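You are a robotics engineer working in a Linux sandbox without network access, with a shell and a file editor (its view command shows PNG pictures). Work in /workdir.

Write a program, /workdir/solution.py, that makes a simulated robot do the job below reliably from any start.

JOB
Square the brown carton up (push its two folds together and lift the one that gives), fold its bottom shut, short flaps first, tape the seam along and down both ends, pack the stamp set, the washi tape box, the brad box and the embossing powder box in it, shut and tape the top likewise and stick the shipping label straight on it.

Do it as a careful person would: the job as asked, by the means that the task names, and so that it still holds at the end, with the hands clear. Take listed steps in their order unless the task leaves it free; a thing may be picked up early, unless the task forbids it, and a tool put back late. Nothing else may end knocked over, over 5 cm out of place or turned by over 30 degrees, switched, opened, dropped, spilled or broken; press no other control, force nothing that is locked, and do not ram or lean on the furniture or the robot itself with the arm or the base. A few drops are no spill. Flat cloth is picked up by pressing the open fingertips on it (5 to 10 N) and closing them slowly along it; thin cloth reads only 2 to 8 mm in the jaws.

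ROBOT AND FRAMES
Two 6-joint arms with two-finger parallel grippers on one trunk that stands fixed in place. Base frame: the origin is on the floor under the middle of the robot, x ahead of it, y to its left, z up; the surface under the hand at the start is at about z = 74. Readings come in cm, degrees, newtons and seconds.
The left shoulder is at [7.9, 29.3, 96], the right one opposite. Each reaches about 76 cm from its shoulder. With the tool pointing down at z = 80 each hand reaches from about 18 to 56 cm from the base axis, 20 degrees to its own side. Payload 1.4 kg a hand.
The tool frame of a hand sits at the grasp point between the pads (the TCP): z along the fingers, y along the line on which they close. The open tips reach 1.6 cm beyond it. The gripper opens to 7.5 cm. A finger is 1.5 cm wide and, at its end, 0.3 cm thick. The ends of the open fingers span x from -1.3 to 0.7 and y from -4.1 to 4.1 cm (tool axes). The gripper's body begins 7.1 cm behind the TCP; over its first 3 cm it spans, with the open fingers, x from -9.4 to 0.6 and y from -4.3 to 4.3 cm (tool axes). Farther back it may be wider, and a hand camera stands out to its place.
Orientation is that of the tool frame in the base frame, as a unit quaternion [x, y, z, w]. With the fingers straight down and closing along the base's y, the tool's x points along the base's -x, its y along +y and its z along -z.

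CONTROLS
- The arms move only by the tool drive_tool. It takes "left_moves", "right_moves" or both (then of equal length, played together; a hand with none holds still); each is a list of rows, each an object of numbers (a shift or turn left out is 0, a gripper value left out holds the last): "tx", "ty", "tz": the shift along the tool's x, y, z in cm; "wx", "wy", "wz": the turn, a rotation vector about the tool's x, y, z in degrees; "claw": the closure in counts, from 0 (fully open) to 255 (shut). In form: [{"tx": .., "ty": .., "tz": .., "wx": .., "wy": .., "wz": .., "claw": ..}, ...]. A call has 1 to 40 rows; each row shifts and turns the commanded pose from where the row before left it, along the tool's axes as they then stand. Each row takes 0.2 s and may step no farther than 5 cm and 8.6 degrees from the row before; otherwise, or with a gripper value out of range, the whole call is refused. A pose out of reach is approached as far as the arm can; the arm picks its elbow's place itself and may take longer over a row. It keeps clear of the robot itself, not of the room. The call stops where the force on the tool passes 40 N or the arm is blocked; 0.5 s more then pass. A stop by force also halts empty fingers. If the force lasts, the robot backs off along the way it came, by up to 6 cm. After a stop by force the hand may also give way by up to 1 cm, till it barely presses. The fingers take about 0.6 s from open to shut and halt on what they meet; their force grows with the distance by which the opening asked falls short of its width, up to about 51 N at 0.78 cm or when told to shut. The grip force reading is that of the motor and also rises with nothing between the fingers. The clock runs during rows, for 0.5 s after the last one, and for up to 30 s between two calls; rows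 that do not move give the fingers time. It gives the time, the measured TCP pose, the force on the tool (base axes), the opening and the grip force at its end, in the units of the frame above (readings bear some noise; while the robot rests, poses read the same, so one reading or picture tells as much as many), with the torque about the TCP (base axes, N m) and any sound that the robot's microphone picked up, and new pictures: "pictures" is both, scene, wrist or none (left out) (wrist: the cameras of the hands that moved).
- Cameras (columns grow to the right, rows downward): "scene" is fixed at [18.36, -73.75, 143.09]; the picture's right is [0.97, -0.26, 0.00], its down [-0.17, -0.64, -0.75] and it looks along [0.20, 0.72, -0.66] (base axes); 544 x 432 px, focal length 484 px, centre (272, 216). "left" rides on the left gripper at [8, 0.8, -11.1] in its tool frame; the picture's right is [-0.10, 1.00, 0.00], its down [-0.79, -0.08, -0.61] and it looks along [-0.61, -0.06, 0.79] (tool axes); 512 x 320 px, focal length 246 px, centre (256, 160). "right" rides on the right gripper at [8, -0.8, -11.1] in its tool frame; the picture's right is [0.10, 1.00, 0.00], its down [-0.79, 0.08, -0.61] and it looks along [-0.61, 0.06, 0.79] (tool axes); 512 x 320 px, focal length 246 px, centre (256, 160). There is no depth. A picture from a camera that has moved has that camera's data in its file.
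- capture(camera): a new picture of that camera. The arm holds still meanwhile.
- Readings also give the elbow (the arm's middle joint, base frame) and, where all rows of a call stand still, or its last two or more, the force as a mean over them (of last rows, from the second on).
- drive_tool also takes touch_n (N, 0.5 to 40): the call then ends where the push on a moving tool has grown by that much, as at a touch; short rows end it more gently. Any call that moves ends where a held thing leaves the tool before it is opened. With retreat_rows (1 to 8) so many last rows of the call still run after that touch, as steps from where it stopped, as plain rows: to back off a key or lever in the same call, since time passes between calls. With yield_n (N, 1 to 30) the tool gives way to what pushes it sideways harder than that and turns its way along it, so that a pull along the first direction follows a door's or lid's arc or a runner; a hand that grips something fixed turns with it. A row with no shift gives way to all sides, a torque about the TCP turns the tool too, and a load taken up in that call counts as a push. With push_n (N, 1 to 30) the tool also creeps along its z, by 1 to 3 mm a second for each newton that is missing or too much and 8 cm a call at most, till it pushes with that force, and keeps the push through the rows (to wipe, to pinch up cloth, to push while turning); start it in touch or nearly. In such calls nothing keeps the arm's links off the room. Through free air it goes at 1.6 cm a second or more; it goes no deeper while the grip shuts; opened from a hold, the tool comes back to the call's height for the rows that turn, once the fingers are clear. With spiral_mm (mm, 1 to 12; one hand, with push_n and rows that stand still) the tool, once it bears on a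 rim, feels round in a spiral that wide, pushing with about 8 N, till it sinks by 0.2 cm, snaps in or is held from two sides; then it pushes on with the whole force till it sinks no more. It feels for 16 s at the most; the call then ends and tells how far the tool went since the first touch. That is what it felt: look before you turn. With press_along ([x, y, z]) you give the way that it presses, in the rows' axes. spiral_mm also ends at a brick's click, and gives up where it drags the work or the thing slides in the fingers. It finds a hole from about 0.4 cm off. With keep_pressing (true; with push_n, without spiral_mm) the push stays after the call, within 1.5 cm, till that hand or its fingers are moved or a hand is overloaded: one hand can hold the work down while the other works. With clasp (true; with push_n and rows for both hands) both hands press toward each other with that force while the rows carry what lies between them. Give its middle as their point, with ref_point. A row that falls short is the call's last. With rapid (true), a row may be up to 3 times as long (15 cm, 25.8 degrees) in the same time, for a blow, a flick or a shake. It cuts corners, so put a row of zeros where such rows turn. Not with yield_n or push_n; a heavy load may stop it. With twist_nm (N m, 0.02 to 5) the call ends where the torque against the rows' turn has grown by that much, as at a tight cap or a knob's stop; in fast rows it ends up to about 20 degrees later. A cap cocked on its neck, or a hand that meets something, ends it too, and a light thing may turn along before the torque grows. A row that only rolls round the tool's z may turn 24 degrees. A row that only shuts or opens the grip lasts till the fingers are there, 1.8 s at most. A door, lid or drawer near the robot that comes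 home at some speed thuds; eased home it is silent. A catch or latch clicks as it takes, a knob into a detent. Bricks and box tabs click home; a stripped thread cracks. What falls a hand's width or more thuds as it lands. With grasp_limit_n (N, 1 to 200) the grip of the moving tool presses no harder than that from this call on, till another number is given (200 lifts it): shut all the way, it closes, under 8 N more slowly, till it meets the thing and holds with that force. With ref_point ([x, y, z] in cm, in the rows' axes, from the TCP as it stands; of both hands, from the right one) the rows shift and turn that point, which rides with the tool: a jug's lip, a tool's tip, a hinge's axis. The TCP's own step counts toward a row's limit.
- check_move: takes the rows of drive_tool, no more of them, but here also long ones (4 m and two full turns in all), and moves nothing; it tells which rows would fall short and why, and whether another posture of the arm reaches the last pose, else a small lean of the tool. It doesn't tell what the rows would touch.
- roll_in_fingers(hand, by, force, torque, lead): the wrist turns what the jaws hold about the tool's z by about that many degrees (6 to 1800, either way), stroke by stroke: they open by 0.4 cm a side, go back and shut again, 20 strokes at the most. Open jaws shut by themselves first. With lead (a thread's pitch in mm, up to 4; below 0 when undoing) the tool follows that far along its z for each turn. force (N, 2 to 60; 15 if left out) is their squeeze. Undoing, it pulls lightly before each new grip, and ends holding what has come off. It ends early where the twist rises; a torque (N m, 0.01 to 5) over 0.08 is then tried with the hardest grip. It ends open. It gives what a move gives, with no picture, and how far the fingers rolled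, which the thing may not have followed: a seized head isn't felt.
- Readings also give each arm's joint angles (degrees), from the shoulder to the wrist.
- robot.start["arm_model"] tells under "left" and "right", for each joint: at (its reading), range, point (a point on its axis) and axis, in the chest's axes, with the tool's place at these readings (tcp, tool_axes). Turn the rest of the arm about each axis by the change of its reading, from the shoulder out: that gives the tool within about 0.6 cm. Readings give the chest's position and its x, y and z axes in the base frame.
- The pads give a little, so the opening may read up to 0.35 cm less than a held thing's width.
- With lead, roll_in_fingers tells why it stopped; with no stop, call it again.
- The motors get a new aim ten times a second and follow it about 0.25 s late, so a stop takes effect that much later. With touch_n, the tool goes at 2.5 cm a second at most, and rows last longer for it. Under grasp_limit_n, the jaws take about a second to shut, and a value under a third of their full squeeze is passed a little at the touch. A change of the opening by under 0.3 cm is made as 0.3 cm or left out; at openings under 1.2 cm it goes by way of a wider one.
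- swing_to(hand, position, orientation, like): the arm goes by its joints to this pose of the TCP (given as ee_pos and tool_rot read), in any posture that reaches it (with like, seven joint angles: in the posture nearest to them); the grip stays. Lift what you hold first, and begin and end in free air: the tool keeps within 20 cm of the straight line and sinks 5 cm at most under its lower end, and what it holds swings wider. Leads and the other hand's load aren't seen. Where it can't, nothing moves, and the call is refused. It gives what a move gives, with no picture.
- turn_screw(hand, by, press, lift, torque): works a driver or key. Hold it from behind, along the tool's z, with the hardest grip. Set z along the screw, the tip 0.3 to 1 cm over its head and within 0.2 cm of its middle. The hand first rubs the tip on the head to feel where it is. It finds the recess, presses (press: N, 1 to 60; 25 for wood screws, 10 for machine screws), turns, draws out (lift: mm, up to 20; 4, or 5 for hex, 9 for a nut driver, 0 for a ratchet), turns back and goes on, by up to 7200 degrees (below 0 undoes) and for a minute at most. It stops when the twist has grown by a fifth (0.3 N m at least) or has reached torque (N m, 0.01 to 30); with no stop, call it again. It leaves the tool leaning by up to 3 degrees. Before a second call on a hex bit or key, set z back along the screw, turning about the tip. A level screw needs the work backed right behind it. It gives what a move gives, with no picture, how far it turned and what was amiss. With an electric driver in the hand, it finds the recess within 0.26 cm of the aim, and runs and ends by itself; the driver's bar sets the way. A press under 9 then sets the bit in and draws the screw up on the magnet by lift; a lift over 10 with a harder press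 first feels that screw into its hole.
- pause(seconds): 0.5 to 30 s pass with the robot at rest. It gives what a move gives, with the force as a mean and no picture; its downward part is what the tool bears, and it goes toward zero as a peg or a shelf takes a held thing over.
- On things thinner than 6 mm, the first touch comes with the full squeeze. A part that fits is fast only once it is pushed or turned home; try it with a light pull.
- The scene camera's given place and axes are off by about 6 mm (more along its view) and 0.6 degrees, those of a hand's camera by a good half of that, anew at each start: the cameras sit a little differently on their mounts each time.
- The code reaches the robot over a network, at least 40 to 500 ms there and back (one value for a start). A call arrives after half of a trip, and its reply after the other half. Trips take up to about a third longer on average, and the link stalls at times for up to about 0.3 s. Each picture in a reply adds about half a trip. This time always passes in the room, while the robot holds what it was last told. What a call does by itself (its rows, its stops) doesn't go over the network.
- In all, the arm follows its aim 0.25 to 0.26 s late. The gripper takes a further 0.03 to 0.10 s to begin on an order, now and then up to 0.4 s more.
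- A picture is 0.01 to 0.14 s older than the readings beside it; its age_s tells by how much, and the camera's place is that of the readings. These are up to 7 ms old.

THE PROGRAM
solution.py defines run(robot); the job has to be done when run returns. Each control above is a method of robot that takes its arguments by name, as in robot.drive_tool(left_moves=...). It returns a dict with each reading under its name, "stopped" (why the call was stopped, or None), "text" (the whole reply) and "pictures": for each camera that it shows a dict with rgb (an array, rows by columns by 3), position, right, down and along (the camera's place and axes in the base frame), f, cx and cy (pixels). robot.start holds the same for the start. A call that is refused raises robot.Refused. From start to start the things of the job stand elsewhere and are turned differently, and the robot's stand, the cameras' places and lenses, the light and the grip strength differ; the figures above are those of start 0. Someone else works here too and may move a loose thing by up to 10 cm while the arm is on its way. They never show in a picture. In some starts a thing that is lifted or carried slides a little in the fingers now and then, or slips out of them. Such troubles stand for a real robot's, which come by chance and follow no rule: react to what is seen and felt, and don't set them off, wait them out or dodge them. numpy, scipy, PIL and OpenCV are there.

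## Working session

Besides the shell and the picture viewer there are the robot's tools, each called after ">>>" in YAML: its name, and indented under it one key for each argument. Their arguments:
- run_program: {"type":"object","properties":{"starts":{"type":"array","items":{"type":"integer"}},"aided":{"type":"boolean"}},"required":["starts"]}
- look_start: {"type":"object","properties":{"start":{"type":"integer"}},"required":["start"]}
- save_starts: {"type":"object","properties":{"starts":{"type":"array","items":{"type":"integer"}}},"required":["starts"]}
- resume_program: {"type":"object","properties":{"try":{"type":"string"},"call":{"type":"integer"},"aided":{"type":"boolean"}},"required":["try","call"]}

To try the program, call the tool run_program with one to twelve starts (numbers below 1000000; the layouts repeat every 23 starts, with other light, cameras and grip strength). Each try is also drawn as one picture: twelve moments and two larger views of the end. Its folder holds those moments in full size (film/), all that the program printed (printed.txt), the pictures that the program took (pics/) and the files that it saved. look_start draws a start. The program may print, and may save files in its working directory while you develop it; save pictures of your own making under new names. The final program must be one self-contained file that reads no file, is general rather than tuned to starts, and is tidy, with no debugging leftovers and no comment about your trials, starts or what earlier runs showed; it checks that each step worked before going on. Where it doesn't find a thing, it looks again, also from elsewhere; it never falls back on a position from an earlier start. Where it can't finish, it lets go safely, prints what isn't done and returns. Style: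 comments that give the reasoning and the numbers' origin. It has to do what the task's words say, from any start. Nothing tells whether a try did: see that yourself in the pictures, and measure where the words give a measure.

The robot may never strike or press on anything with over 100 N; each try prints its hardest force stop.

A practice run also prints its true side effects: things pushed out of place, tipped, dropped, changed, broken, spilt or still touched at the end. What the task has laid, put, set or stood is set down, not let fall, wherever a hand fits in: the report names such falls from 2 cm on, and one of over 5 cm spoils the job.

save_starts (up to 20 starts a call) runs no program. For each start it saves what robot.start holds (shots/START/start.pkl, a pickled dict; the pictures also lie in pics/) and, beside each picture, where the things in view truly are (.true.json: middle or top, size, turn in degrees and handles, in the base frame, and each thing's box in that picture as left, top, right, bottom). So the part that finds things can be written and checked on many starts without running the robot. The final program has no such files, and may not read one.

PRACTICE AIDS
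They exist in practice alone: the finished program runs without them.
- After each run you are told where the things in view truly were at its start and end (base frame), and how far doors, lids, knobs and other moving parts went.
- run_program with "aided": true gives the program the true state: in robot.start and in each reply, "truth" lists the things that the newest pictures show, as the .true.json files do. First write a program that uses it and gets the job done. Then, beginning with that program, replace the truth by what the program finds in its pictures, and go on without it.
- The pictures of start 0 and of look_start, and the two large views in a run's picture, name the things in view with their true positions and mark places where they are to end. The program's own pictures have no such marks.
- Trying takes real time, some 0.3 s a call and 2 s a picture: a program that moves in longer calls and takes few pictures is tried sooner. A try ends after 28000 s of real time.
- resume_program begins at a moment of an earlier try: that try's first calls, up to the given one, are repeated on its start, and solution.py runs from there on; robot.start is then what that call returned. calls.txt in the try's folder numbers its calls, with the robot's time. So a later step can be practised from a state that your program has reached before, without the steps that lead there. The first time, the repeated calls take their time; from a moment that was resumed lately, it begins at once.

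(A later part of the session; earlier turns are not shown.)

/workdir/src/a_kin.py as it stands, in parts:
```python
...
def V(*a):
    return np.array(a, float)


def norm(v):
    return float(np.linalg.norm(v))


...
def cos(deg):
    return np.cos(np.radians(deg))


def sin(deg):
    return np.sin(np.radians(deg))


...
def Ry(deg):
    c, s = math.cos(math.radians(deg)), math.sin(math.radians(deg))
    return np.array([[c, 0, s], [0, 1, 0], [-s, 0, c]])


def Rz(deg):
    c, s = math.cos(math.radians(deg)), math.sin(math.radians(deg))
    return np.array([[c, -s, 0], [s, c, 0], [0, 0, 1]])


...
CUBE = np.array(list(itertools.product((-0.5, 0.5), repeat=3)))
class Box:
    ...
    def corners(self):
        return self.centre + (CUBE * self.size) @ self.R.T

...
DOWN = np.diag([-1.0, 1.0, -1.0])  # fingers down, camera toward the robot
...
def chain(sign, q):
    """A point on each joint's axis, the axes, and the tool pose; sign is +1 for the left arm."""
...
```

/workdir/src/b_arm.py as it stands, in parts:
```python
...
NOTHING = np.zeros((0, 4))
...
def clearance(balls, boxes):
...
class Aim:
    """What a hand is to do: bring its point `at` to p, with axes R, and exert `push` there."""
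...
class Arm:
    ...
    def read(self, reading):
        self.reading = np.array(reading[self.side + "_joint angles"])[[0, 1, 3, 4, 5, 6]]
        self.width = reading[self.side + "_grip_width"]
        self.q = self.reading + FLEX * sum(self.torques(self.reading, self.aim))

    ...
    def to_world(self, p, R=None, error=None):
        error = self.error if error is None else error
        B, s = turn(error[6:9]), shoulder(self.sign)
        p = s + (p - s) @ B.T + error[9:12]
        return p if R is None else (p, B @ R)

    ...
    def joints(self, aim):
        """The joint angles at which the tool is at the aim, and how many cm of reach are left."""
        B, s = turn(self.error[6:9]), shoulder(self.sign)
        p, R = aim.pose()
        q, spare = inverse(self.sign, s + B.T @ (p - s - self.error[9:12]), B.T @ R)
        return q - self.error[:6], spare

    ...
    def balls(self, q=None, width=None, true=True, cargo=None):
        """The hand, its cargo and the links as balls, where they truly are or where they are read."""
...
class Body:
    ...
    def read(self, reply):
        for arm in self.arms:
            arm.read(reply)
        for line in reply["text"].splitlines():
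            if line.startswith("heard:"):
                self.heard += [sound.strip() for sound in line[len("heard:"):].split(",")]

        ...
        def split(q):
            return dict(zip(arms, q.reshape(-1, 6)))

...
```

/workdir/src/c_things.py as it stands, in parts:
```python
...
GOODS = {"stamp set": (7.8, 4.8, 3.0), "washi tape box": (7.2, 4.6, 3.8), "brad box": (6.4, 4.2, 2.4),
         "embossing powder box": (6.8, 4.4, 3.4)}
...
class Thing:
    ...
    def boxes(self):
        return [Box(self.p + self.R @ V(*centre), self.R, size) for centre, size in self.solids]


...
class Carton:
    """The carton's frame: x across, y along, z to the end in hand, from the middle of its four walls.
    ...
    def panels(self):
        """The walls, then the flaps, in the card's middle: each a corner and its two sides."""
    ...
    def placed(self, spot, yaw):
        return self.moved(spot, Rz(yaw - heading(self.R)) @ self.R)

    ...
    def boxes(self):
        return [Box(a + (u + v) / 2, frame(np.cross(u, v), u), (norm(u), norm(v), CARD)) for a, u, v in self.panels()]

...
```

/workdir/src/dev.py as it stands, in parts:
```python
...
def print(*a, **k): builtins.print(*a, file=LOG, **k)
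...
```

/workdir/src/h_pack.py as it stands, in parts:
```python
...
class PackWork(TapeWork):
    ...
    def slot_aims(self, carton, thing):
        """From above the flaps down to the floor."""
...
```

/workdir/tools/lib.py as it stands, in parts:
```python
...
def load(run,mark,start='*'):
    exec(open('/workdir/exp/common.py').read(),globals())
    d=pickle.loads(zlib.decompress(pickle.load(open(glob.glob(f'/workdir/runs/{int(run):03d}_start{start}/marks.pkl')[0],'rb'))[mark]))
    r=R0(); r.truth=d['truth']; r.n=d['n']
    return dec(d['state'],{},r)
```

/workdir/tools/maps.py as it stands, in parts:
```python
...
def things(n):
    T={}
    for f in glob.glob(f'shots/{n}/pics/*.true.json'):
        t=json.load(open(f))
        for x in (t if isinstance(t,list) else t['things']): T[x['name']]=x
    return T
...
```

```bash
cd /workdir; cat > /tmp/t.py <<'E'
exec(open('/workdir/tools/lib.py').read())
L=pickle.load(open('runs/096_start2/log.pkl','rb'))
for e in L:
    if e['n'] in (607,617,618):
        print(e['n'])
        for t in e['truth']:
            if 'top flap' in t['name'] or 'box' in t['name'] or 'stamp' in t['name']: print('  ',{k:v for k,v in t.items() if k not in('box','boxes')})
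E
python /tmp/t.py | cut -c1-260; cat exp/common.py; cat src/dev.py
```

```text
607
   {'name': 'stamp set', 'centre': [43.6, -32.4, 76.3], 'size': [7.8, 4.8, 3.0], 'yaw': -74.0, 'tilt': 1, 'foot_top_z': [74.7, 77.8]}
   {'name': 'washi tape box', 'centre': [36.9, -27.6, 76.5], 'size': [7.2, 4.6, 3.8], 'yaw': 105.0, 'tilt': 4, 'foot_top_z': [74.4, 78.7]}
   {'name': 'brad box', 'centre': [40.4, -32.7, 87.3], 'size': [6.4, 4.2, 2.4], 'yaw': -75.0, 'tilt': 1, 'foot_top_z': [86.1, 88.6]}
   {'name': 'embossing powder box', 'centre': [44.5, -2.6, 75.7], 'size': [6.8, 4.4, 3.4], 'yaw': -56.0, 'tilt': 0, 'foot_top_z': [74.0, 77.4]}
   {'name': 'brown carton right top flap', 'centre': [42.7, -39.2, 86.6], 'handles': [[43.0, -40.3, 89.0]], 'moves': 'turns', 'axis': [-0.96, -0.27, 0.0], 'pivot': [42.2, -37.6, 83.4], 'now': -26.7, 'shut_open': [90.0, 0.0]}
   {'name': 'brown carton back top flap', 'centre': [32.9, -29.6, 87.4], 'handles': [[32.9, -29.6, 90.1]], 'moves': 'turns', 'axis': [-0.24, 0.97, 0.0], 'pivot': [32.8, -29.6, 83.8], 'now': 1.3, 'shut_open': [90.0, 0.0]}
   {'name': 'brown carton front top flap', 'centre': [46.7, -25.8, 87.4], 'handles': [[46.7, -25.8, 90.1]], 'moves': 'turns', 'axis': [0.24, -0.97, 0.0], 'pivot': [46.6, -25.8, 83.8], 'now': -0.7, 'shut_open': [90.0, 0.0]}
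   {'name': 'brown carton left top flap', 'centre': [36.8, -16.5, 86.7], 'handles': [[36.5, -15.4, 89.2]], 'moves': 'turns', 'axis': [0.96, 0.27, 0.0], 'pivot': [37.2, -17.9, 83.4], 'now': -23.8, 'shut_open': [90.0, 0.0]}
617
   {'name': 'stamp set', 'centre': [43.7, -32.3, 76.3], 'size': [7.8, 4.8, 3.0], 'yaw': -74.0, 'tilt': 1, 'foot_top_z': [74.7, 77.8]}
   {'name': 'washi tape box', 'centre': [37.1, -27.6, 76.7], 'size': [7.2, 4.6, 3.8], 'yaw': 106.0, 'tilt': 4, 'foot_top_z': [74.5, 78.8]}
   {'name': 'brad box', 'centre': [41.2, -33.8, 79.3], 'size': [6.4, 4.2, 2.4], 'yaw': -75.0, 'tilt': 7, 'foot_top_z': [77.8, 80.8]}
   {'name': 'embossing powder box', 'centre': [44.5, -2.6, 75.7], 'size': [6.8, 4.4, 3.4], 'yaw': -56.0, 'tilt': 0, 'foot_top_z': [74.0, 77.4]}
   {'name': 'brown carton right top flap', 'centre': [42.9, -39.1, 86.7], 'handles': [[43.3, -40.3, 89.1]], 'moves': 'turns', 'axis': [-0.96, -0.27, 0.02], 'pivot': [42.4, -37.6, 83.5], 'now': -26.7, 'shut_open': [90.0, 0.0]}
   {'name': 'brown carton back top flap', 'centre': [33.1, -29.6, 87.6], 'handles': [[33.2, -29.5, 90.3]], 'moves': 'turns', 'axis': [-0.24, 0.97, 0.0], 'pivot': [33.0, -29.6, 84.0], 'now': 1.3, 'shut_open': [90.0, 0.0]}
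   {'name': 'brown carton front top flap', 'centre': [47.4, -25.7, 87.3], 'handles': [[47.8, -25.6, 90.0]], 'moves': 'turns', 'axis': [0.24, -0.97, 0.0], 'pivot': [46.8, -25.8, 83.8], 'now': -7.8, 'shut_open': [90.0, 0.0]}
   {'name': 'brown carton left top flap', 'centre': [37.1, -16.4, 86.8], 'handles': [[36.8, -15.4, 89.3]], 'moves': 'turns', 'axis': [0.96, 0.27, -0.02], 'pivot': [37.4, -17.8, 83.5], 'now': -23.8, 'shut_open': [90.0, 0.0]}
618
   {'name': 'stamp set', 'centre': [43.7, -32.3, 76.3], 'size': [7.8, 4.8, 3.0], 'yaw': -74.0, 'tilt': 1, 'foot_top_z': [74.7, 77.8]}
   {'name': 'washi tape box', 'centre': [37.1, -27.6, 76.7], 'size': [7.2, 4.6, 3.8], 'yaw': 106.0, 'tilt': 4, 'foot_top_z': [74.5, 78.8]}
   {'name': 'brad box', 'centre': [41.2, -33.9, 79.3], 'size': [6.4, 4.2, 2.4], 'yaw': -75.0, 'tilt': 7, 'foot_top_z': [77.8, 80.8]}
   {'name': 'embossing powder box', 'centre': [44.5, -2.6, 75.7], 'size': [6.8, 4.4, 3.4], 'yaw': -56.0, 'tilt': 0, 'foot_top_z': [74.0, 77.4]}
   {'name': 'brown carton right top flap', 'centre': [42.9, -39.1, 86.7], 'handles': [[43.3, -40.3, 89.1]], 'moves': 'turns', 'axis': [-0.96, -0.27, 0.02], 'pivot': [42.4, -37.6, 83.5], 'now': -26.7, 'shut_open': [90.0, 0.0]}
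   {'name': 'brown carton back top flap', 'centre': [33.1, -29.6, 87.6], 'handles': [[33.2, -29.5, 90.3]], 'moves': 'turns', 'axis': [-0.24, 0.97, 0.0], 'pivot': [33.0, -29.6, 84.0], 'now': 1.3, 'shut_open': [90.0, 0.0]}
   {'name': 'brown carton front top flap', 'centre': [47.4, -25.7, 87.3], 'handles': [[47.8, -25.6, 90.0]], 'moves': 'turns', 'axis': [0.24, -0.97, 0.0], 'pivot': [46.8, -25.8, 83.8], 'now': -7.9, 'shut_open': [90.0, 0.0]}
   {'name': 'brown carton left top flap', 'centre': [37.1, -16.4, 86.8], 'handles': [[36.8, -15.4, 89.3]], 'moves': 'turns', 'axis': [0.96, 0.27, -0.02], 'pivot': [37.4, -17.8, 83.5], 'now': -23.8, 'shut_open': [90.0, 0.0]}

def fmt(a):
    if isinstance(a,Carton): return 'C(%.1f,%.1f,%.1f s%.0f)'%(*a.p[:2],heading(a.R),a.shear)
    if isinstance(a,Thing): return a.name[:5]
    if isinstance(a,(float,np.floating)): return '%.2g'%a if abs(a)<1 else '%.1f'%a
    if isinstance(a,np.ndarray): return '['+' '.join('%.1f'%x for x in a.ravel())+']'
    if isinstance(a,(tuple,list)): return '('+' '.join(map(fmt,a))+')'
    return str(a)
def truth_line(b):
    T=b.robot.truth
    if 'brown carton left wall' not in T or 'brown carton right wall' not in T: return ''
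    l,r=[V(*T['brown carton %s wall'%s]['centre']) for s in SIDES]; y=(l-r)*np.sign((l-r)[1]); m=(l+r)/2
    A=lambda n:'%.0f'%T['brown carton '+n]['now'] if 'brown carton '+n in T else '?'
    return 'true(%.1f,%.1f,%.1f,%.1f) s%s'%(*m,np.degrees(np.arctan2(-y[0],y[1])),A('right wall'))+''.join(' %s:'%e[0]+'/'.join(A('%s %s flap'%(w,e)) for w in ('left','right','front','back')) for e in ('bottom','top'))
class Dev(Job):
    def recover(s):
        s.fails=getattr(s,'fails',0)+1; builtins.print('recover in',s.steps()[s.done][0],'#',s.robot.n)
        if s.fails>FAILS: raise RuntimeError('too many failures')
        Job.recover(s)
    def note(s,tag,*a):
        extra=''
        if tag in ('lift','up','over','carried','shorts','flat') and FILM: snap(s,'scene','left')
        if tag in QUIET: return
        if tag in ('roll','press') and ROLLS: snap(s,*ROLLS); extra=truth_line(s)
        if tag=='pair' and PAIR: snap(s,'scene'); extra=truth_line(s)
        if tag in ('watch','shear','lift','up','over','carried','shorts','flat'): extra=truth_line(s)
        if tag=='gun':
            t=s.robot.truth.get('red tape gun'); T=s.robot.truth
            if t and 'brown carton left wall' in T and 'brown carton right wall' in T:
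                G=s.right.pose()[1]@s.hold.T; hx=unit(V(*t['centre'])-V(*t['handles'][0])); rl=V(*t['centre'])+G@ROLLER+14.15*(hx@G[:,2])*G[:,2]
                l,r=[V(*T['brown carton %s wall'%k]['centre']) for k in SIDES]; y=unit((l-r)*np.sign((l-r)[1])); c=s.carton
                extra='lateral error %.2f'%((rl-(l+r)/2)@np.cross(y,Z)-(s.right.point()-c.p)@c.R[:,0])
        if tag=='flaps': extra=truth_line(s)
        if tag in ('peeled','hanging','laid'): snap(s,'scene','left','right')
        print('#%d'%s.robot.n,tag,*map(fmt,a),extra)
TIMES=4; FAILS=5; FILM=False; PAIR=False; ROLLS=(); QUIET=('pair',)
def begin(spy):
    b=Dev(spy); b.done=0; return b
def steps(b,last=None,first=None):
    if first: b.done=[n for n,_ in b.steps()].index(first)
    for name,step in b.steps()[b.done:]:
        t=time.time(); c=time.process_time(); b.retry(step,TIMES); b.done+=1; print('   real %.0f s cpu %.0f'%(time.time()-t,time.process_time()-c),end=' '); b.robot.mark(name,b)
        if name==last: break

# ------------------------------------------------------------------ dev only
import pickle, base64, zlib, traceback, time
np.set_printoptions(precision=2, suppress=True, linewidth=200)
RESUME = None
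import builtins
LOG = open('log.txt', 'w', buffering=1)
def print(*a, **k): builtins.print(*a, file=LOG, **k)
CAL = None

def enc(o, memo):
    if isinstance(o, Spy): return ('__spy__',)
    if isinstance(o, functools.partial): return ('__partial__', enc(o.func, memo), enc(o.args, memo))
    if type(o).__name__ == 'method': return ('__method__', enc(o.__self__, memo), o.__name__)
    if isinstance(o, (list, tuple)) and not hasattr(o, '_fields'): return type(o)(enc(x, memo) for x in o)
    if isinstance(o, dict): return ('__dict__', [(enc(k, memo), enc(v, memo)) for k, v in o.items()])
    if type(o).__name__ in globals() and globals()[type(o).__name__] is type(o) and hasattr(o, '__dict__'):
        if id(o) in memo: return ('__ref__', id(o))
        memo[id(o)] = 1
        return ('__obj__', id(o), type(o).__name__, enc({k: v for k, v in o.__dict__.items() if not k.startswith('_')}, memo))
    return o

def dec(o, memo, spy):
    if isinstance(o, tuple) and len(o) and isinstance(o[0], str):
        if o[0] == '__spy__': return spy
        if o[0] == '__partial__': return functools.partial(dec(o[1], memo, spy), *dec(o[2], memo, spy))
        if o[0] == '__method__': return getattr(dec(o[1], memo, spy), o[2])
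        if o[0] == '__dict__': return {dec(k, memo, spy): dec(v, memo, spy) for k, v in o[1]}
        if o[0] == '__ref__': return memo[o[1]]
        if o[0] == '__obj__':
            memo[o[1]] = x = object.__new__(globals()[o[2]]); x.__dict__.update(dec(o[3], memo, spy)); return x
    if isinstance(o, (list, tuple)): return type(o)(dec(x, memo, spy) for x in o)
    if isinstance(o, dict): return {k: dec(v, memo, spy) for k, v in o.items()}
    return o

class Spy:
    def __init__(s, robot):
        s.r = robot; s.start = robot.start; s.Refused = robot.Refused; s.n = 0; s.truth = {}; s.marks = {}; s.log = []; s.last = {}
        s.take(robot.start, 'start')
    def take(s, r, tag):
        if 'left_ee_pos' in r: s.last = {k: v for k, v in r.items() if k not in ('pictures', 'truth', 'text')}
        for t in r.get('truth') or []: s.truth[t['name']] = t
        if r.get('pictures'):
            pics = {k: dict(v, rgb=cv2.imencode('.png', v['rgb'])[1]) for k, v in r['pictures'].items()}
            s.log.append(dict(n=s.n, tag=tag, pictures=pics, truth=r.get('truth'), last=s.last))
        if r.get('stopped') or 'short' in r.get('text', '') or 'sound' in r.get('text', '') or 'heard' in r.get('text', ''):
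            print('   >>#%d' % s.n, [l[:230] for l in r['text'].split('\n') if not l.startswith(('left_', 'right_', 'chest', 'time_s', 'right joints', 'left joints', 'pictures', 'stops so'))])
        return r
    def __getattr__(s, name):
        f = getattr(s.r, name)
        def call(**k):
            r = f(**k); s.n += 1
            return s.take(r, k.get('camera', name))
        return call
    def mark(s, name, state):
        s.marks[name] = zlib.compress(pickle.dumps(dict(n=s.n, truth=s.truth, last=s.last, state=enc(state, {}))))
        print('MARK', name, s.n, 't', s.last.get('time_s'))
    def resume(s):
        d = pickle.loads(zlib.decompress(base64.b64decode(RESUME))); s.n, s.truth, s.last = d['n'], d['truth'], d['last']
        return dec(d['state'], {}, s)
    def save(s):
        pickle.dump(s.marks, open('marks.pkl', 'wb')); pickle.dump(s.log, open('log.pkl', 'wb'))

def tell(b, *arms, tag=''):
    for a in arms or b.arms:
        print('#%d' % b.robot.n, tag, a.side[0], 'aim', np.round(a.aim.p, 1), 'err', a.point() - a.aim.p, np.round(rotvec(a.pose()[1] @ a.aim.R.T), 1), 'push', np.round(a.push(), 1), 'w', a.width, 'q', np.round(a.q).astype(int))

def snap(b, *cams):
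    for c in cams: b.robot.capture(camera=c)

def angles(b, *cams):
    snap(b, *cams); T = b.robot.truth
    print('#%d   ang' % b.robot.n, ' '.join(f"{''.join(w[0] for w in n.split()[2:])}={t['now']:.0f}" for n, t in sorted(T.items()) if 'now' in t and not n.endswith(('back wall', 'left wall'))), [v for k, v in T.get('brown carton', {}).items() if k in ('centre', 'yaw', 'tilt')])

def run(robot):
    spy = Spy(robot); b = None
    try:
        b = spy.resume() if RESUME else begin(spy)
        main(b)
    except Exception:
        print(traceback.format_exc()[-700:]); builtins.print('FAILED', b.done, traceback.format_exc()[-90:])
        for c in ('scene', 'left', 'right'): robot.capture(camera=c)
    finally:
        pass
        spy.save()
```

```bash
cd /workdir; cat > /tmp/t.py <<'E'
exec(open('/workdir/tools/lib.py').read())
b=load(96,'held',2); arm=b.right; c=b.carton
L=pickle.load(open('runs/096_start2/log.pkl','rb'))
c.p[:2]=(39.9,-27.8)
for e in L:
    if e['n'] in (611,614,617):
        arm.read(e['last']); T={t['name']:t for t in e['truth']}
        ang=T['brown carton front top flap']['now'] if 'brown carton front top flap' in T else 0
        c.flaps[0,0]=ang
        a,u,v=c.panels()[4]; edge=a+v+np.linspace(0,1,41)[:,None]*u
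        pts,axes,p,R=chain(arm.sign,arm.q+arm.error[:6]); p5=arm.to_world(pts[4]); ax=arm.sign*axes[4]
        d=edge-p5; al=d@ax; rad=np.linalg.norm(d-al[:,None]*ax,axis=1); k=rad.argmin()
        print(e['n'],ang,'axial',al[k].round(2),'radial',rad[k].round(2),'clear',[round(clearance(arm.balls()[s],c.boxes()[4:5]),2) for s in (slice(0,-15),slice(-15,-2),slice(-2,None))], np.round((arm.sent-arm.reading),1))
c.flaps[0]=(0,-25,0,-25)
for name in GOODS:
    t=b.things[name]; aim=b.slot_aims(c,t)[-1]; q=arm.joints(aim)[0]; B=arm.balls(q,GOODS[name][1]+1.1,cargo=NOTHING)
    print(name,[round(clearance(B[s],c.boxes()[:8]),2) for s in (slice(0,-15),slice(-15,-2),slice(-2,None))])
E
python /tmp/t.py | cut -c1-260
```

```text
611 -0.7 axial 7.57 radial 4.0 clear [np.float64(3.69), np.float64(6.98), np.float64(0.3)] [ 48.4  32.6 -65.2  19.5  -1.6   3.3]
614 -1.5 axial 6.86 radial 2.75 clear [np.float64(3.06), np.float64(5.6), np.float64(-0.92)] [ 48.4  30.5 -66.1  25.1  -1.6   3.3]
617 -7.8 axial 6.85 radial 2.7 clear [np.float64(2.26), np.float64(5.54), np.float64(-0.94)] [ 48.3  29.7 -66.1  29.6  -2.5   3.3]
stamp set [np.float64(0.26), np.float64(3.85), np.float64(0.21)]
washi tape box [np.float64(0.4), np.float64(5.2), np.float64(-1.31)]
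brad box [np.float64(-0.14), np.float64(3.3), np.float64(-3.27)]
embossing powder box [np.float64(0.19), np.float64(4.99), np.float64(1.55)]
```

```bash
cd /workdir; export OMP_NUM_THREADS=1 OPENBLAS_NUM_THREADS=1; cat > /tmp/t.py <<'E'
exec(open('/workdir/tools/lib.py').read())
import sys
from scipy.optimize import minimize
b=load(96,'held',2); arm=b.right; arm.error[:]=0; arm.load=None
names=list(GOODS)
def mk(yaw):
    c=Carton(V(41,-22,74.2+4.8),Rz(yaw)); c.flaps[0]=(0,-25,0,-25); c.flaps[1]=90; return c
cs=[mk(y) for y in map(float,sys.argv[2].split(','))]
FL=74.7
def terms(P):
    out=[]
    for c in cs:
        boxes=c.boxes()[:8]; placed=[]
        for name,(x,y,lean,pitch,along) in zip(names,P.reshape(4,5)):
            t=b.things[name]; l,w,h=GOODS[name]
            z=FL+h/2*cos(lean)+w/2*abs(sin(lean))
            p=V(*(c.p+c.R@V(x,y,0))[:2],z); R=c.R@Ry(-lean)@Rz(90)
            aim=Aim(p+R@V(along,0,h/2-0.2),R@Ry(pitch)@DOWN,O)
            q=arm.joints(aim)[0]; B=arm.balls(q,w+0.9,cargo=NOTHING); M=B[-2:].copy(); M[:,3]=2.8
            M=np.vstack([M,(M[0]+M[1])/2]); box=Box(p,R,(l,w,h))
            cor=np.c_[np.vstack([box.corners(),p+(CUBE*(l*.5,w,h))@R.T,p+(CUBE*(l,w*.5,h))@R.T,p+(CUBE*(l,0,h))@R.T,p+(CUBE*(0,w,h))@R.T]),np.zeros(40)]
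            out+=[clearance(B[:-15],boxes)+0.25,clearance(M,boxes),clearance(cor,boxes),min(clearance(B[:-15],placed)+0.15,3),min(clearance(cor,placed),3),(l/2-1.0-abs(along+.3))+.6]
            placed.append(Box(V(*p[:2],FL+h/2),c.R@Rz(90),(l,w,h)))
    return np.array(out)
def cost(P):
    T=terms(P); p=P.reshape(4,5)
    return np.log(np.exp(-T*10).sum())/10+2*sum(max(0,p[k,1]+GOODS[names[k]][0]/2-6.5)+max(0,-2.9-(p[k,1]-GOODS[names[k]][0]/2)) for k in (1,3))*0
S=dict(A=[(2.7,-5.3,13,10,2),(-2.9,1.2,-10,0,-1),(-2.7,-5.9,-6,18,0),(2.9,2.6,13,-2,-2)],
 B=[(-2.6,-5.3,-9,10,2),(-2.7,2.6,-9,0,-2),(3,-5.9,13,15,1),(2.9,2,13,0,-1.5)],
 C=[(-2.6,-5.3,-9,10,2),(2.9,1.5,13,0,-1),(3,-5.9,13,18,0),(-2.7,2.6,-9,0,-2)])
P=np.array(S[sys.argv[1]],float).ravel(); sc=np.tile([.3,.3,2,2,.3],4); rng=np.random.default_rng(0); f=cost(P)
for i in range(2500):
    Q=P+sc*rng.normal(size=20)*(rng.random(20)<.2)*rng.choice([.2,.5,1]); g=cost(Q)
    if g<f: P,f=Q,g
print(sys.argv[1:],round(f,2)); print(np.c_[P.reshape(4,5),terms(P).reshape(-1,4,6).min(0)])
E
for k in A B C; do python /tmp/t.py $k 10,25 > /tmp/o$k & done; wait; cat /tmp/oA /tmp/oB /tmp/oC; nproc
```

```text
['A', '10,25'] -0.07
[[  3.46  -5.11  23.35   8.42   2.03   0.71   2.96   0.75   3.     3.     1.17]
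 [ -2.54   2.7   -8.15 -10.47  -0.87   0.68   0.65   1.92   2.63   1.33   2.63]
 [ -2.46  -5.47   2.21  10.51   1.09   0.15   0.37   1.33   0.5    1.37   1.41]
 [  3.57   3.08  14.9   -4.91  -2.31   0.56   2.96   0.87   0.49   0.9    0.99]]
['B', '10,25'] -0.15
[[ -2.7   -4.64  -1.99   1.92   2.61   0.35   0.5    1.46   3.     3.     0.59]
 [ -2.57   3.87  -8.21 -10.43  -2.09   0.66   0.64   1.89   2.23   1.01   1.41]
 [  3.08  -4.96  11.89   8.09   1.54   0.44   0.48   1.62   0.31   1.07   0.96]
 [  3.62   2.61  16.22  -4.22  -2.08   0.67   3.1    0.79   0.55   0.96   1.22]]
['C', '10,25'] -0.08
[[ -3.07  -5.08  -1.95   3.21   2.53   0.17   0.6    1.02   3.     3.     0.67]
 [  3.59   2.4   17.13  -7.61  -1.63   0.75   3.74   0.65   1.67   1.64   1.87]
 [  3.7   -5.42  21.55  13.13   0.89   0.52   1.15   0.91   0.36   1.02   1.61]
 [ -2.54   3.2   -6.37 -10.19  -1.48   0.52   0.47   2.08   0.65   0.98   1.82]]
1
```

```bash
cd /workdir; export OMP_NUM_THREADS=1 OPENBLAS_NUM_THREADS=1; sed -i 's/^S=dict(A=.*/S=dict(A=[(3.3,-5.3,20,10,2),(-2.6,1.2,-9,-3,-1),(-2.5,-5.9,0,12,1),(3.4,2.5,15,-3,-2)],/; s/sc=np.tile(\[.3,.3,2,2,.3\],4)/sc=np.tile([.3,.3,2,2,.3],4); sc[[1,6,16]]=0/; s/range(2500)/range(1500)/' /tmp/t.py;  python /tmp/t.py A 12,25; grep -h -i 'shorts\|longs' runs/076*/printed.txt runs/076*/log.txt runs/08[0-4]*/printed.txt 2>/dev/null| cut -c1-200 | head -20
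```

```text
['A', '12,25'] -0.06
[[ 3.24 -5.3  24.47 11.58  1.92  0.93  2.93  0.8   3.    3.    1.28]
 [-2.54  1.2  -8.26 -9.36  0.06  0.7   0.62  1.91  2.25  1.12  2.84]
 [-2.46 -6.11  2.14 10.62  1.69  0.16  0.34  0.69  0.4   0.51  0.81]
 [ 3.58  2.5  15.18 -1.21 -2.15  0.61  2.83  0.86  0.52  0.5   1.15]]
#613 shorts [-0.3 0.7 -0.2] [-0.2 -0.7 0.3] true(41.6,-14.1,79.0,15.9) s90 b:90/90/90/90 t:151/142/1/-0
MARK shorts2 621 t 1188.3
MARK longs2 669 t 1272.6
```

```bash
cd /workdir; cat src/f_carton.py src/i_job.py
```

```text
# ------------------------------------------------------------------ the carton

END = LENGTH / 2 + CARD  # from the carton's middle to the outside of a short wall
KEPT = 0.55  # the share of a bend that a crease keeps
WRIST_TURN = 55  # of a quarter turn the hands make so much; the table does the rest as the carton lands on an edge
OFF_MIDDLE = 3.2  # 1.2 cm short of a flap's crease


def blend(a, b, share):
    """The carton part of the way from one place on the table to another."""
    return a.placed(a.p + share * (b.p - a.p), heading(a.R) + share * wrap(heading(b.R) - heading(a.R)))


class CartonWork(Bench):
    squarings = 0

    def both(self, aim, *keys):
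        return {arm: [aim(arm, *key) for key in keys] for arm in self.arms}

    def begin(self, aim, hover, near, outcomes=(), claws=None):
        """Bring both hands up to the carton and see that it has stayed put; it may be left in any of the outcomes."""
        self.go({arm: aim(arm, *hover) for arm in self.arms}, claws or dict.fromkeys(self.arms, 0))
        self.check_carton()
        self.watched, self.doubts = [], list(outcomes)
        self.move(self.both(aim, near))
        self.settle(*self.arms)

    def places(self, carton, yaws, near):
        """The carton at each free place on the table, those near the given spot and of the first yaws first."""
        def cost(place):
            return math.hypot(1.3 * (place[0] - near[0]), place[1] - near[1]) + 1.5 * yaws.index(place[2])

        boxes = self.obstacles(self.carton)[1:] + STAND
        shapes = {yaw: carton.placed(O, yaw).balls() for yaw in yaws}
        for x, y, yaw in sorted(itertools.product(np.arange(28, 56, 2.0), np.arange(-36, 4, 2.0), yaws), key=cost):
            balls = shapes[yaw] + (x, y, 0, 0)
            if x > self.near_edge + 8 + abs(yaw) / 15 and clearance(balls, boxes) > 1.2:
                yield carton.placed((x, y), yaw)

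    # ------------------------------------------------------------------ squaring

    def fold_aim(self, arm, carton, way, shear, force=0.0, rise=0.0, lean=0.0, down=0.0, gap=0.0):
        """A fingertip's edge on a fold, with the front wall risen about its right crease.

        The walls only part if the push is level with the creases. So the fingers lean outward, and the
        right ones are opened till the inner tip is 0.84 cm up when the outer one stands on the table.
        """
        offset, pitch, width = way
        G = Rz(heading(carton.R))
        e, d = G[:, 0], -G[:, 1]
        foot = V(*carton.p[:2], TABLE + CARD) + (LENGTH - WIDTH * cos(carton.shear)) / 2 * d
        left = foot + LENGTH * (sin(rise) * Z - cos(rise) * d)
        right = foot + WIDTH * (sin(shear - rise) * Z + cos(shear - rise) * d)
        tilt = 30 if arm is self.left else -25
        R = frame(np.tan(np.radians(tilt)) * d + np.tan(np.radians(pitch)) * e - Z, -e)
        at = V(0.4 if pitch else -0.3, -arm.sign * (width / 2 + 0.3), 1.6)
        push = arm.sign * force * unit(right - left)
        if arm is self.left:
            return Aim(left + offset * e - gap * d, turn(-lean * e) @ R, at, push * (1, 1, not down) - down * Z)
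        return Aim(right + offset * e + gap * d, R, at, push - down * Z * (shear < 5))

    def plan_squaring(self, carton):
        """Where along the folds both hands have room, and how far each must pitch. Pushes out of line would spin it."""
        shear, boxes = carton.shear, self.obstacles(self.carton)[1:]
        states = [(shear, 0, 0, 0, 0, 0.7), (shear, 20 if shear < 20 else 2), (90,), (125, 0, 24, 12), (156, 0, 43, 12)]

        def rate(arm, way):
            aims = [self.fold_aim(arm, carton, way, *state) for state in states]
            return self.rate(arm, aims + [backed(aims[0], 7)], boxes, (), way[2])

        def plan(offset):
            found = {arm: best([(offset, pitch, (arm is self.right) * (1.4 + pitch**2 / 3000)) for pitch in (0, 10, 20, 30)],
                               functools.partial(rate, arm), 2.6) for arm in self.arms}
            return {arm: way for arm, (way, _) in found.items()}, min(rating for _, rating in found.values())

        return best(map(plan, (0, 1.5, -1.5, 3, -3)), lambda plan: plan[1], 2.6)[0]

    def drag_aim(self, arm, flat, way, force=0.0):
        along, pitch = way
        p = V(*flat.p[:2], TABLE + 1.1) + Rz(heading(flat.R)) @ V(along, 11 * arm.sign, 0)
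        out = Rz(math.degrees(math.atan2(*(p - shoulder(arm.sign))[1::-1])))
        return Aim(p, out @ Ry(-pitch) @ DOWN, TIP, -force * Z)

    def drag(self, goal):
        """Pull the flat carton along under two fingertips, which grip it better than the table does."""
        flat, ways = self.carton, {}
        for arm in self.arms:
            ways[arm], rating = best(itertools.product((0, -3, -8), (10, 25, 40, 55)), lambda way: self.rate(
                arm, [self.drag_aim(arm, place, way).moved(up * Z) for place in (flat, goal) for up in (0.5, 7)],
                self.obstacles(self.carton)[1:]), 3)

        def aim(arm, share, up, force=0):
            aim = self.drag_aim(arm, blend(flat, goal, share), ways[arm], force)
            return aim.moved(up * Z, aim.push)

        self.begin(aim, (0, 7), (0, 1.5))
        self.move(self.both(aim, (0, 0), (0, 0, 3.5)), step=0.7)
        self.move(self.both(aim, (0.5, 0, 3.5), (1.1, 0, 3.5), (1, 0)), step=0.8)
        self.carton = goal
        self.move(self.both(aim, (1, 7)))

    def square_up(self, least=76):
        """Open the carton, from a place where both hands have room, till it stands square by itself."""
        for _ in range(7):
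            self.know_carton()
            if self.carton.shear > least:
                return
            if self.carton.shear < 20 and self.plan_squaring(self.carton)[1] < 1:
                spots = self.places(self.carton, (0, -10, 10, -20), V(38, -18))
                goal, rating = best(itertools.islice(spots, 60), lambda flat: self.plan_squaring(flat)[1], 2.2)
                if rating > self.plan_squaring(self.carton)[1] + 0.5:
                    self.drag(goal)
                    continue
            self.square()
        raise Trouble("the carton does not stay square")

    def square(self):
        """Push the folds together, lift the right one, and bend the walls past square as they spring back."""
        carton, found = self.carton, dict.fromkeys(self.arms, O)
        ways, rating = self.plan_squaring(carton)
        if rating < -0.5:
            raise NoRoom("no room at the carton's folds")
        # 2 mm off the crease's height halves the opening moment, so further tries feel a little above and below.
        force, wider = ((20, 0), (24, -0.3), (24, 0.3))[self.squarings % 3]
        ways[self.right] += V(0, 0, wider)
        self.squarings += carton.shear < 20

        def aim(arm, *state, up=0):
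            aim = self.fold_aim(arm, carton, ways[arm], *state)
            return aim.moved(found[arm] + up * Z, aim.push)

        def start(arm, up, down=0):
            return aim(arm, carton.shear, 0, 0, 0, down, 0.7, up=up)

        self.begin(start, (8,), (1,), map(carton.sheared, (2, 25, 50, 70, 87)), {arm: ways[arm][2] for arm in self.arms})
        self.move(self.both(start, (0, 4)), step=0.5)
        self.note("touch", *[arm.point() - arm.aim.p for arm in self.arms])
        if carton.shear < 20:
            # The right fingers would slide by jerks, so they stand as a stop and the left ones bring the carton up.
            found = {arm: (arm.point() - arm.aim.p) * Z for arm in self.arms}
            self.move({self.left: aim(self.left, 2, 3, 0, 0, 4, -1.5), self.right: start(self.right, 0, 7)}, step=0.25)
            along = Rz(heading(carton.R))[:, 1]
            found = {arm: found[arm] + (arm.point() - aim(arm, 2).p) @ along * along for arm in self.arms}
            self.note("touch", *[arm.point() - arm.aim.p for arm in self.arms], *found.values())
            for shear, pushes in ((2, (7, 2)), (2, (13, 10)), (2, (force, force)), (12, (force, force))):
                self.move({arm: aim(arm, shear, push, 0, 0, 7) for arm, push in zip(self.arms, pushes)}, step=0.4)
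                self.note("lift", *[arm.point() - arm.aim.p for arm in self.arms])
                if self.left.point()[2] > self.left.aim.p[2] + 0.4 or norm(self.left.point() - self.right.point()) < 32.3:
                    raise Trouble("a fingertip is not on its fold")
        # The toggle needs less and less force as it opens.
        rising = [(shear, force, 0, 0, 3) for shear, force in ((20, 14), (30, 9), (45, 6), (60, 4), (72, 2))]
        self.move(self.both(aim, *[s for s in rising if s[0] > carton.shear], (88, 2, 2, 12)), step=1.2)
        self.note("up", *[arm.point() - arm.aim.p for arm in self.arms])
        # The creases keep about 0.6 of their greatest bend, and more the longer it lasts.
        self.move(self.both(aim, *[(s, 1.5, 2 + 0.6 * (s - 88), 12) for s in np.linspace(100, 156, 5)]), step=1.2)
        self.note("over", *[arm.point() - arm.aim.p for arm in self.arms])
        self.pause(8)
        self.move(self.both(aim, *[(s, 1, 2 + 0.6 * (s - 100), 12) for s in np.linspace(144, 100, 4)],
                            (92, 0, 0, 12), (84, 0, 0, 12, 0, 1.2)), step=1.2)
        self.carton = carton.sheared(87)
        self.move({arm: arm.aim.moved(carton.R @ V(5, 3 * arm.sign, 0)) for arm in self.arms})

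    # ------------------------------------------------------------------ carrying

    @staticmethod
    def clamp_aim(arm, carton, way, p, yaw, tumble, gap=0.0, force=0.0, down=0.0):
        """The flat back of the shut fingers on a short wall; their edges would slip.

        Two pushes that are not in line shear an open tube, so they are set off to open it rather than close it.
        """
        lean, pitch = way
        G = Rz(yaw)
        off = (0.4 * carton.is_tube()) * Rz(-heading(carton.R)) @ carton.R[:, 0]
        return Aim(p + G @ V(0, arm.sign * (END + gap), 0) - arm.sign * G @ Ry(tumble) @ off,
                   G @ Ry(min(tumble, WRIST_TURN) - pitch) @ Rx(-arm.sign * lean) @ DOWN, V(0, -0.3 * arm.sign, 1.6),
                   -arm.sign * force * G[:, 1] - down * Z)

    @staticmethod
    def carry_path(start, goal, tumble):
        """The point between the fingertips, the yaw and the tumble on the way.

        To tumble, it is held off its middle toward the end that goes up, so that its weight turns it the right way.
        """
        a, b = heading(start.R), heading(goal.R)
        if not tumble:
            return [(start.p + share * (goal.p - start.p) + up * Z, a + share * (b - a), 0)
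                    for share, up in ((0, 0), (0, 1), (0.33, 1), (0.67, 1), (1, 1), (1, 0.4), (1, 0))]
        first, last = start.p - OFF_MIDDLE * Rz(a)[:, 0], goal.p + OFF_MIDDLE * Z
        corners = (goal.corners() - last) @ Rz(b)
        edge = corners[np.argmin(corners @ Ry(WRIST_TURN - 90)[2])] * (1, 0, 1)
        landing = [(last + Rz(b) @ (edge - Ry(angle - 90) @ edge), b, angle) for angle in (WRIST_TURN, 68, 80, 90)]
        high = TABLE + norm(edge) + 0.8
        return [(first, a, 0), (first + 2 * Z, a, 0.1 * WRIST_TURN)] + [
            (V(*(first + share * (landing[0][0] - first))[:2], high - low), a + share * (b - a), turned * WRIST_TURN)
            for share, low, turned in ((0.1, 1.5, 0.5), (0.5, 0, 0.8), (1, 0, 1))] + landing

    def plan_carry(self, start, goal, tumble):
        path, boxes, ways, ratings = self.carry_path(start, goal, tumble), self.obstacles(self.carton), {}, []
        shape = start.balls()
        shape[:, :3] = (shape[:, :3] - path[0][0]) @ Rz(path[0][1])
        swept = np.vstack([np.c_[p + shape[:, :3] @ (Rz(yaw) @ Ry(min(over + swing, tumble))).T, shape[:, 3]]
                           for p, yaw, over in path[2:-1] for swing in {0, tumble / 3}])
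        ratings.append(4 * clearance(swept, boxes[1:] + STAND))
        pitches = (45, 35, 55, 25, 65) if tumble else (15, 0, 30, 45, -15, 60)
        for arm in self.arms:
            def rate(way):
                aims = [self.clamp_aim(arm, start, way, *key) for key in (path[-1] + (0, 7), path[0] + (2,), path[4], path[-1] + (2,))]
                return self.rate(arm, aims + [backed(aims[1], 5), backed(aims[3], 5)], boxes)

            if min(ratings) < 0:
                break
            ways[arm], rating = best(itertools.product((38, 47, 30), pitches), rate, 2.6)
            ratings.append(rating)
        return ways, min(ratings)

    def carry(self, goal, tumble=0):
        """Clamp the carton between the hands and set it down as the goal, tumbled about its length."""
        start = self.carton
        ways, rating = self.plan_carry(start, goal, tumble)
        if len(ways) < 2 or rating < -0.5:
            raise NoRoom("no room to take the carton between the hands")
        path, grip = self.carry_path(start, goal, tumble), 4.5 if start.is_tube() else 7

        def aim(arm, key, gap, force=0, down=0, back=0):
            aim = self.clamp_aim(arm, start, ways[arm], *key, gap, force, down)
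            return backed(aim, back) if back else aim

        self.begin(aim, (path[0], 2, 0, 0, 5), (path[0], 2), (start, goal))
        self.move(self.both(aim, (path[0], 0), (path[0], 0, grip)), step=0.6)
        span = norm(self.left.point() - self.right.point())
        self.note("clamp", span, list(ways.values()), *[arm.point() - arm.aim.p for arm in self.arms])
        if abs(span - 2 * END) > 2.5:
            raise Trouble("the hands did not meet the carton's ends")
        self.move(self.both(aim, *[(key, 0, grip) for key in path[1:5]]), step=1.2, swing=4)
        self.note("carried")
        self.move(self.both(aim, *[(key, 0, grip, 1) for key in path[5:]]), step=0.8)
        self.note("carried")
        self.move(self.both(aim, (path[-1], 0), (path[-1], 2.5)), step=0.6)
        self.carton = goal
        self.move(self.both(aim, (path[-1], 2.5, 0, 0, 5)))

    def bring(self, rate, yaws, near, enough=1):
        """Have the carton at a place that rates well for what comes next."""
        for _ in range(3):
            self.know_carton()
            here = rate(self.carton)
            if here > enough:
                return

            def worth(goal):
                rating = rate(goal)
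                return min(rating, self.plan_carry(self.carton, goal, 0)[1] + 1) if rating > max(here, 0) else rating

            goal, rating = best(itertools.islice(self.places(self.carton, yaws, near), 250), worth, 2)
            self.note("bring", here, goal, rating)
            if rating < max(here + 0.5, 0):
                break
            self.carry(goal)
        self.know_carton()
        if rate(self.carton) < -0.3:
            raise NoRoom("no place for the carton where the hands have room")

    def plan_tumble(self, carton, tries):
        goals = self.places(carton.moved(O, carton.R @ Ry(90)), (round(heading(carton.R)), -5), carton.p)
        return best(itertools.islice(goals, tries), lambda goal: self.plan_carry(carton, goal, 90)[1], 2)

    def upend(self):
        """Quarter turns about its length, the upper side away from the robot, till the end in hand is up."""
        for _ in range(6):
            self.know_carton()
            if self.carton.R[2, 2] > 0.9:
                return
            if self.carton.is_tube():
                self.square_up(58)  # lying, it may sag to about 65 degrees under its own weight
            self.bring(lambda carton: self.plan_tumble(carton, 2)[1], (-5, -15, 5), V(40, -14))
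            self.carry(self.plan_tumble(self.carton, 12)[0] or self.carton, 90)
        raise Trouble("the carton does not stand on its end")

    # --------------------------------------------------------------------- flaps

    @staticmethod
    def flap_aim(arm, carton, way, angle, lever, force=0.0, gap=0.0):
        """A fingertip on the outer face of a flap that stands at this angle, so far from its crease.

        The left hand has the left short flap or the far long one, the right hand the opposite one.
        """
        short, offset, R = way
        out = arm.sign * (Y if short else X)
        crease = out * (LENGTH if short else WIDTH) / 2 + offset * (X if short else Y) + (HEIGHT / 2 - 0.4 * short) * Z
        normal, reach = cos(angle) * out + sin(angle) * Z, cos(angle) * Z - sin(angle) * out
        return Aim(carton.p + carton.R @ (crease + lever * reach + (0.5 + gap) * normal), carton.R @ R @ DOWN,
                   TIP if short else V(0.4, 0, 1.6), -force * carton.R @ (normal + 0.14 * cos(angle) * reach))

    def plan_pair(self, carton, options, keys, walls=()):
        ways, ratings = {}, []
        boxes = self.obstacles(self.carton) + [carton.boxes()[k] for k in walls]
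        for arm in self.arms:
            ways[arm], rating = best(options[arm], lambda way: self.rate(
                arm, [self.flap_aim(arm, carton, way, *key) for key in keys], boxes), 2.6)
            ratings.append(rating)
        gap = self.apart({arm: self.flap_aim(arm, carton, ways[arm], 90, 4.8) for arm in self.arms})
        return ways, min(*ratings, 2 * (gap - 1))

    def plan_shorts(self, carton, spread=0):
        """The backs of the fingers push, since their edges slip; 2.8 cm off the middle the hand fits between the long flaps."""
        options = {arm: [(True, -2.8, Ry(-pitch) @ Rx(-arm.sign * lean)) for lean in leans for pitch in (10, 22, 34)]
                   for arm, leans in zip(self.arms, ((40, 50, 60), (30, 20, 12)))}
        return self.plan_pair(carton, options, ((-spread, 6.2, 0, 5), (-spread, 6, 3), (45, 5.3, 4), (95, 4.8, 4)), (4, 6))

    def plan_longs(self, carton):
        """The hands lean apart, but push at the same place along the seam, or the carton would spin."""
        turns = {self.left: [(out, along, roll) for along in (40, 52, 62) for out, roll in ((15, 90), (8, 50), (0, 0))],
                 self.right: [(15, along, roll) for roll in (90, 75, 60) for along in (40, 32, 50)]}

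        def plan(y):
            options = {arm: [(False, y, Rx(-arm.sign * along) @ Ry(arm.sign * out) @ Rz(-arm.sign * roll))
                             for out, along, roll in turns[arm]] for arm in self.arms}
            return self.plan_pair(carton, options, ((0, 6.2, 0, 5), (0, 6, 5), (45, 5.3, 6), (90, 4.8, 7)))

        return best(map(plan, (0, 3, 5.5)), lambda plan: plan[1], 2.2)[0]

    def fold_pair(self, plan):
        """Fold two opposite flaps by turns: one push alone slides the carton, and of two equal ones only one gives.

        So one fingertip pushes near its flap's edge, while the other bears against its own near the crease.
        """
        carton, (ways, rating) = self.carton, plan
        short = ways[self.left][0]
        if rating < -0.5:
            raise Trouble("the flaps are out of reach")
        self.note("ways", [rotvec(way[2]) for way in ways.values()], ways[self.left][1], rating)
        # A short crease gives at about 12 N cm, a long one at 25; a tip with force to spare would run off the edge.
        high, low, force, full = (5.1, 3, 2.3, 3.5) if short else (5.9, 3.3, 5, 5)
        across, rests = carton.R[:, int(short)], dict(zip(self.arms, np.minimum(carton.flaps[0, short::2], 40)))

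        def aim(arm, *key):
            return self.flap_aim(arm, carton, ways[arm], *key)

        def rested(arm, lever, gap):
            return aim(arm, rests[arm], lever, 0, gap)

        def loaded(arm, share):
            """Where the flap stands once it bears so much of the load that it was last bent with."""
            return rests[arm] + 4 + share * max(0, rests[arm] * (1 / KEPT - 1))

        def reached(arm):
            """The flap's angle by the fingertip on it."""
            p = arm.point() - aim(arm, 0, 0, 0, -0.5).p
            if math.hypot(p @ across, p[2]) > FLAP + 0.1:
                raise Trouble("a fingertip slid off its flap")
            self.note("pair", arm.side, math.degrees(math.atan2(-arm.sign * p @ across, p[2])) + 5, math.hypot(p @ across, p[2]), carton, carton.R.T @ (arm.point() - arm.aim.p))
            return math.degrees(math.atan2(-arm.sign * p @ across, p[2])) + 5

        self.begin(rested, (high, 5), (high, 1.5), [carton.folded(int(short), *pair) for pair in itertools.product((15, 50), repeat=2)])
        for arm, goal in ((self.right, 34), (self.left, 52), (self.right, 66), (self.left, 68)):
            stop, push, angle = self.other(arm), force, loaded(arm, 1)
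            held = loaded(stop, 0.67)
            post = aim(stop, held, low, 1)

            def brace(angle, push):
                return post.moved(O, post.push * np.clip(push * cos(angle) / cos(held), 1.5, 1.4 * full))

            self.move({arm: [rested(arm, high, 0.5), rested(arm, high, 0), aim(arm, angle, high, 0.7 * push)],
                       stop: [rested(stop, low, 0.5), rested(stop, low, 0), brace(angle, 0.7 * push)]}, step=0.8)
            origin, angle = carton.p - stop.point() @ across * across, reached(arm)
            while angle < goal:
                self.move({arm: aim(arm, min(92, angle + 12), high - angle / 120, push), stop: brace(angle + 6, push)}, step=0.7)
                carton.p = origin + stop.point() @ across * across  # if it slides, the bracing tip goes with it
                before, angle = angle, reached(arm)
                push += 0.7 * (angle < before + 5)
                if push > 2 * full:
                    raise Trouble("the flaps jam")
            rests[arm] = KEPT * angle
            self.move({arm: rested(arm, high - 0.4, 0.5), stop: rested(stop, low, 0.5)}, step=0.8)
        # From here on the pushes point down enough for the table to hold the carton.
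        self.move(self.both(rested, (5.1, 0.5)), step=0.8)
        self.move(self.both(aim, (60, 5.1, 0.5 * full), (75, 5.1, full)), step=0.7)
        for push in full * V(1.3, 1.6, 2):
            self.move(self.both(aim, (90, 5.1, push)), step=0.7)
            self.note("flat")
            if min(reached(arm) for arm in self.arms) > 84:
                break
        else:
            raise Trouble("the flaps do not lie down")
        self.pause(1 if short else 8)
        self.move(self.both(aim, (90, 4.8, 3), (70, 5, 2), (45, 5, 0, 1), (25, 6.2, 0, 4)), step=1)
        carton.flaps[0, short::2] = 54

    @staticmethod
    def deep_aim(arm, carton, inward, up, out=0.0, down=0.0):
        """A fingertip so far in from a short wall and above the rim, with room to go down inside.

        The left hand, which has far to reach, leans over the wall with the straight edge of its fingers.
        The right one stands upright across the carton; only high up can it lean, and there it must.
        """
        G, high = carton.R, np.clip((up + 1) / 6, 0, 1.5)
        if arm.sign > 0:
            x, R = -1.2, Rx(-np.clip(45 + 5 * up, 24, 45)) @ Rz(-90)
        else:
            x, R = -2.8, Ry(-22 * high) @ Rx(2 + 10 * high)
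        return Aim(carton.p + G @ V(x, arm.sign * (LENGTH / 2 - inward), HEIGHT / 2 + up), G @ R @ DOWN,
                   V(0.2, 0, 1.6), G @ V(0, arm.sign * out, -down))

    def rate_deep(self, carton):
        return min(self.rate(arm, [self.deep_aim(arm, carton, *key) for key in ((3, 9), (4, 4), (4, 0.5), (2.4, -4.5))],
                             self.obstacles(self.carton)) for arm in self.arms)

    def bend_shorts(self, most, dwell):
        """A crease keeps about 0.6 of its greatest bend, so the short flaps are pushed far down inside."""
        carton = self.carton

        def aim(arm, *key):
            return self.deep_aim(arm, carton, *key)

        lever = 5.4
        deepest = (lever * sin(most) - 0.5 * cos(most), lever * cos(most) + 0.5 * sin(most) - 0.4, -4 * cos(most), 4 * sin(most))
        self.begin(aim, (3, 9), (4, 4.5), [carton.folded(1, 60, 60)])
        self.move(self.both(aim, (4.5, 2.5, 0, 1), (4.5, 0.5, 0, 2), (4, -1.5, 0, 3), deepest), step=1)
        self.note("shorts", *[carton.R.T @ (arm.point() - arm.aim.p) for arm in self.arms])
        self.move(self.both(aim, (4, 0.5), (4, -1.5, 0, 2), deepest), step=1)
        self.pause(dwell)
        self.move(self.both(aim, (3.5, -1), (4, 4), (3, 9)), step=1.5)
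        carton.flaps[0, 1::2], carton.shear = 88, 90

    def spread_shorts(self):
        """The hand with its camera is longer than the carton, so the short flaps have to lean out."""
        carton, ways = self.carton, self.plan_shorts(self.carton, 40)[0]

        def aim(arm, angle, lever, force=0, gap=0):
            return self.flap_aim(arm, carton, ways[arm], angle, lever, -force, -1 - gap)

        self.begin(aim, (0, 11, 0, 2), (0, 8.5, 0, 2), [carton.folded(1, 0, 0)])
        self.move(self.both(aim, (0, 5.5, 0, 2), (0, 5.5), *[(-angle, 5.5, 3) for angle in (10, 30, 50, 65)]), step=1)
        self.move(self.both(aim, (-35, 5.5), (-10, 8), (0, 11)), step=1.5)
        carton.flaps[0, 1::2] = -26


# --------------------------------------------------------------------- the job


class Job(PackWork):
    def rate_flaps(self, carton):
        rating = self.rate_deep(carton)
        for plan in (self.plan_shorts, self.plan_longs):
            rating = min(rating, plan(carton)[1]) if rating > 0 else rating
        return rating

    def measure_flaps(self):
        """The angles of the upper flaps: the long ones, and the short ones unless those hide them."""
        views, flaps = self.know_carton(), self.carton.flaps[0]
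        for k in (0, 2, 1, 3):
            if k % 2 == 0 or flaps[::2].max() < 30:
                flaps[k] = flap_angle(self.carton, views, k)
        self.note("flaps", flaps)
        return flaps[::2], flaps[1::2]

    def shut(self, deepest):
        """Fold the upper end's flaps, the short ones first. Unless these rest at 83 degrees, the long ones jam on them."""
        self.bring(self.rate_flaps, (15, 25, 5), V(41, -14))
        longs, shorts = self.measure_flaps()
        if longs.max() < 30:
            if shorts.min() < 35:
                self.fold_pair(self.plan_shorts(self.carton))
                if self.measure_flaps()[1].min() < 30:
                    raise Trouble("a short flap has not been folded")
            self.bend_shorts(deepest, 20)
            if self.measure_flaps()[1].min() < 72:
                raise Trouble("a short flap springs back too far")
        self.fold_pair(self.plan_longs(self.carton))
        if self.measure_flaps()[0].min() < 30:
            raise Trouble("a long flap has not been folded")

    def turn_over(self):
        """Name the other end the one in hand; upend() then brings it up."""
        self.carton.R = self.carton.R @ Ry(180)
        self.carton.flaps = self.carton.flaps[::-1, [2, 1, 0, 3]]

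    def open_wide(self):
        self.bring(lambda carton: min(self.rate_packing(carton), self.plan_shorts(carton, 40)[1]), (15, 5, 25), V(40, -20))
        self.spread_shorts()
        if self.measure_flaps()[1].max() > -12:
            raise Trouble("the short flaps do not stay spread")

    def retry(self, step, times=4):
        """Run a step, which begins by seeing how things stand, again if it goes wrong."""
        last = None
        for attempt in range(times):
            try:
                if last:
                    self.recover()
                if isinstance(last, NoRoom):
                    self.make_room()
                return step()
            except Trouble as trouble:
                if attempt == times - 1:
                    raise
                print("Trying again:", trouble)
                last = trouble

    def steps(self):
        # At the top the short flaps cannot be bent as deep: the boxes lie under them.
        return [("seen", self.survey), ("staged", self.stage_gun), ("square", self.square_up), ("up", self.upend),
                ("shut1", lambda: self.shut(155)), ("taped1", self.tape), ("flip", self.turn_over), ("over", self.upend),
                ("spread", self.open_wide), *[(name[:5], functools.partial(self.pack, self.things[name])) for name in GOODS],
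                ("shut2", lambda: self.shut(142)), ("taped2", self.tape), ("restored", self.restore_gun),
                ("labelled", self.stick_label)]
```

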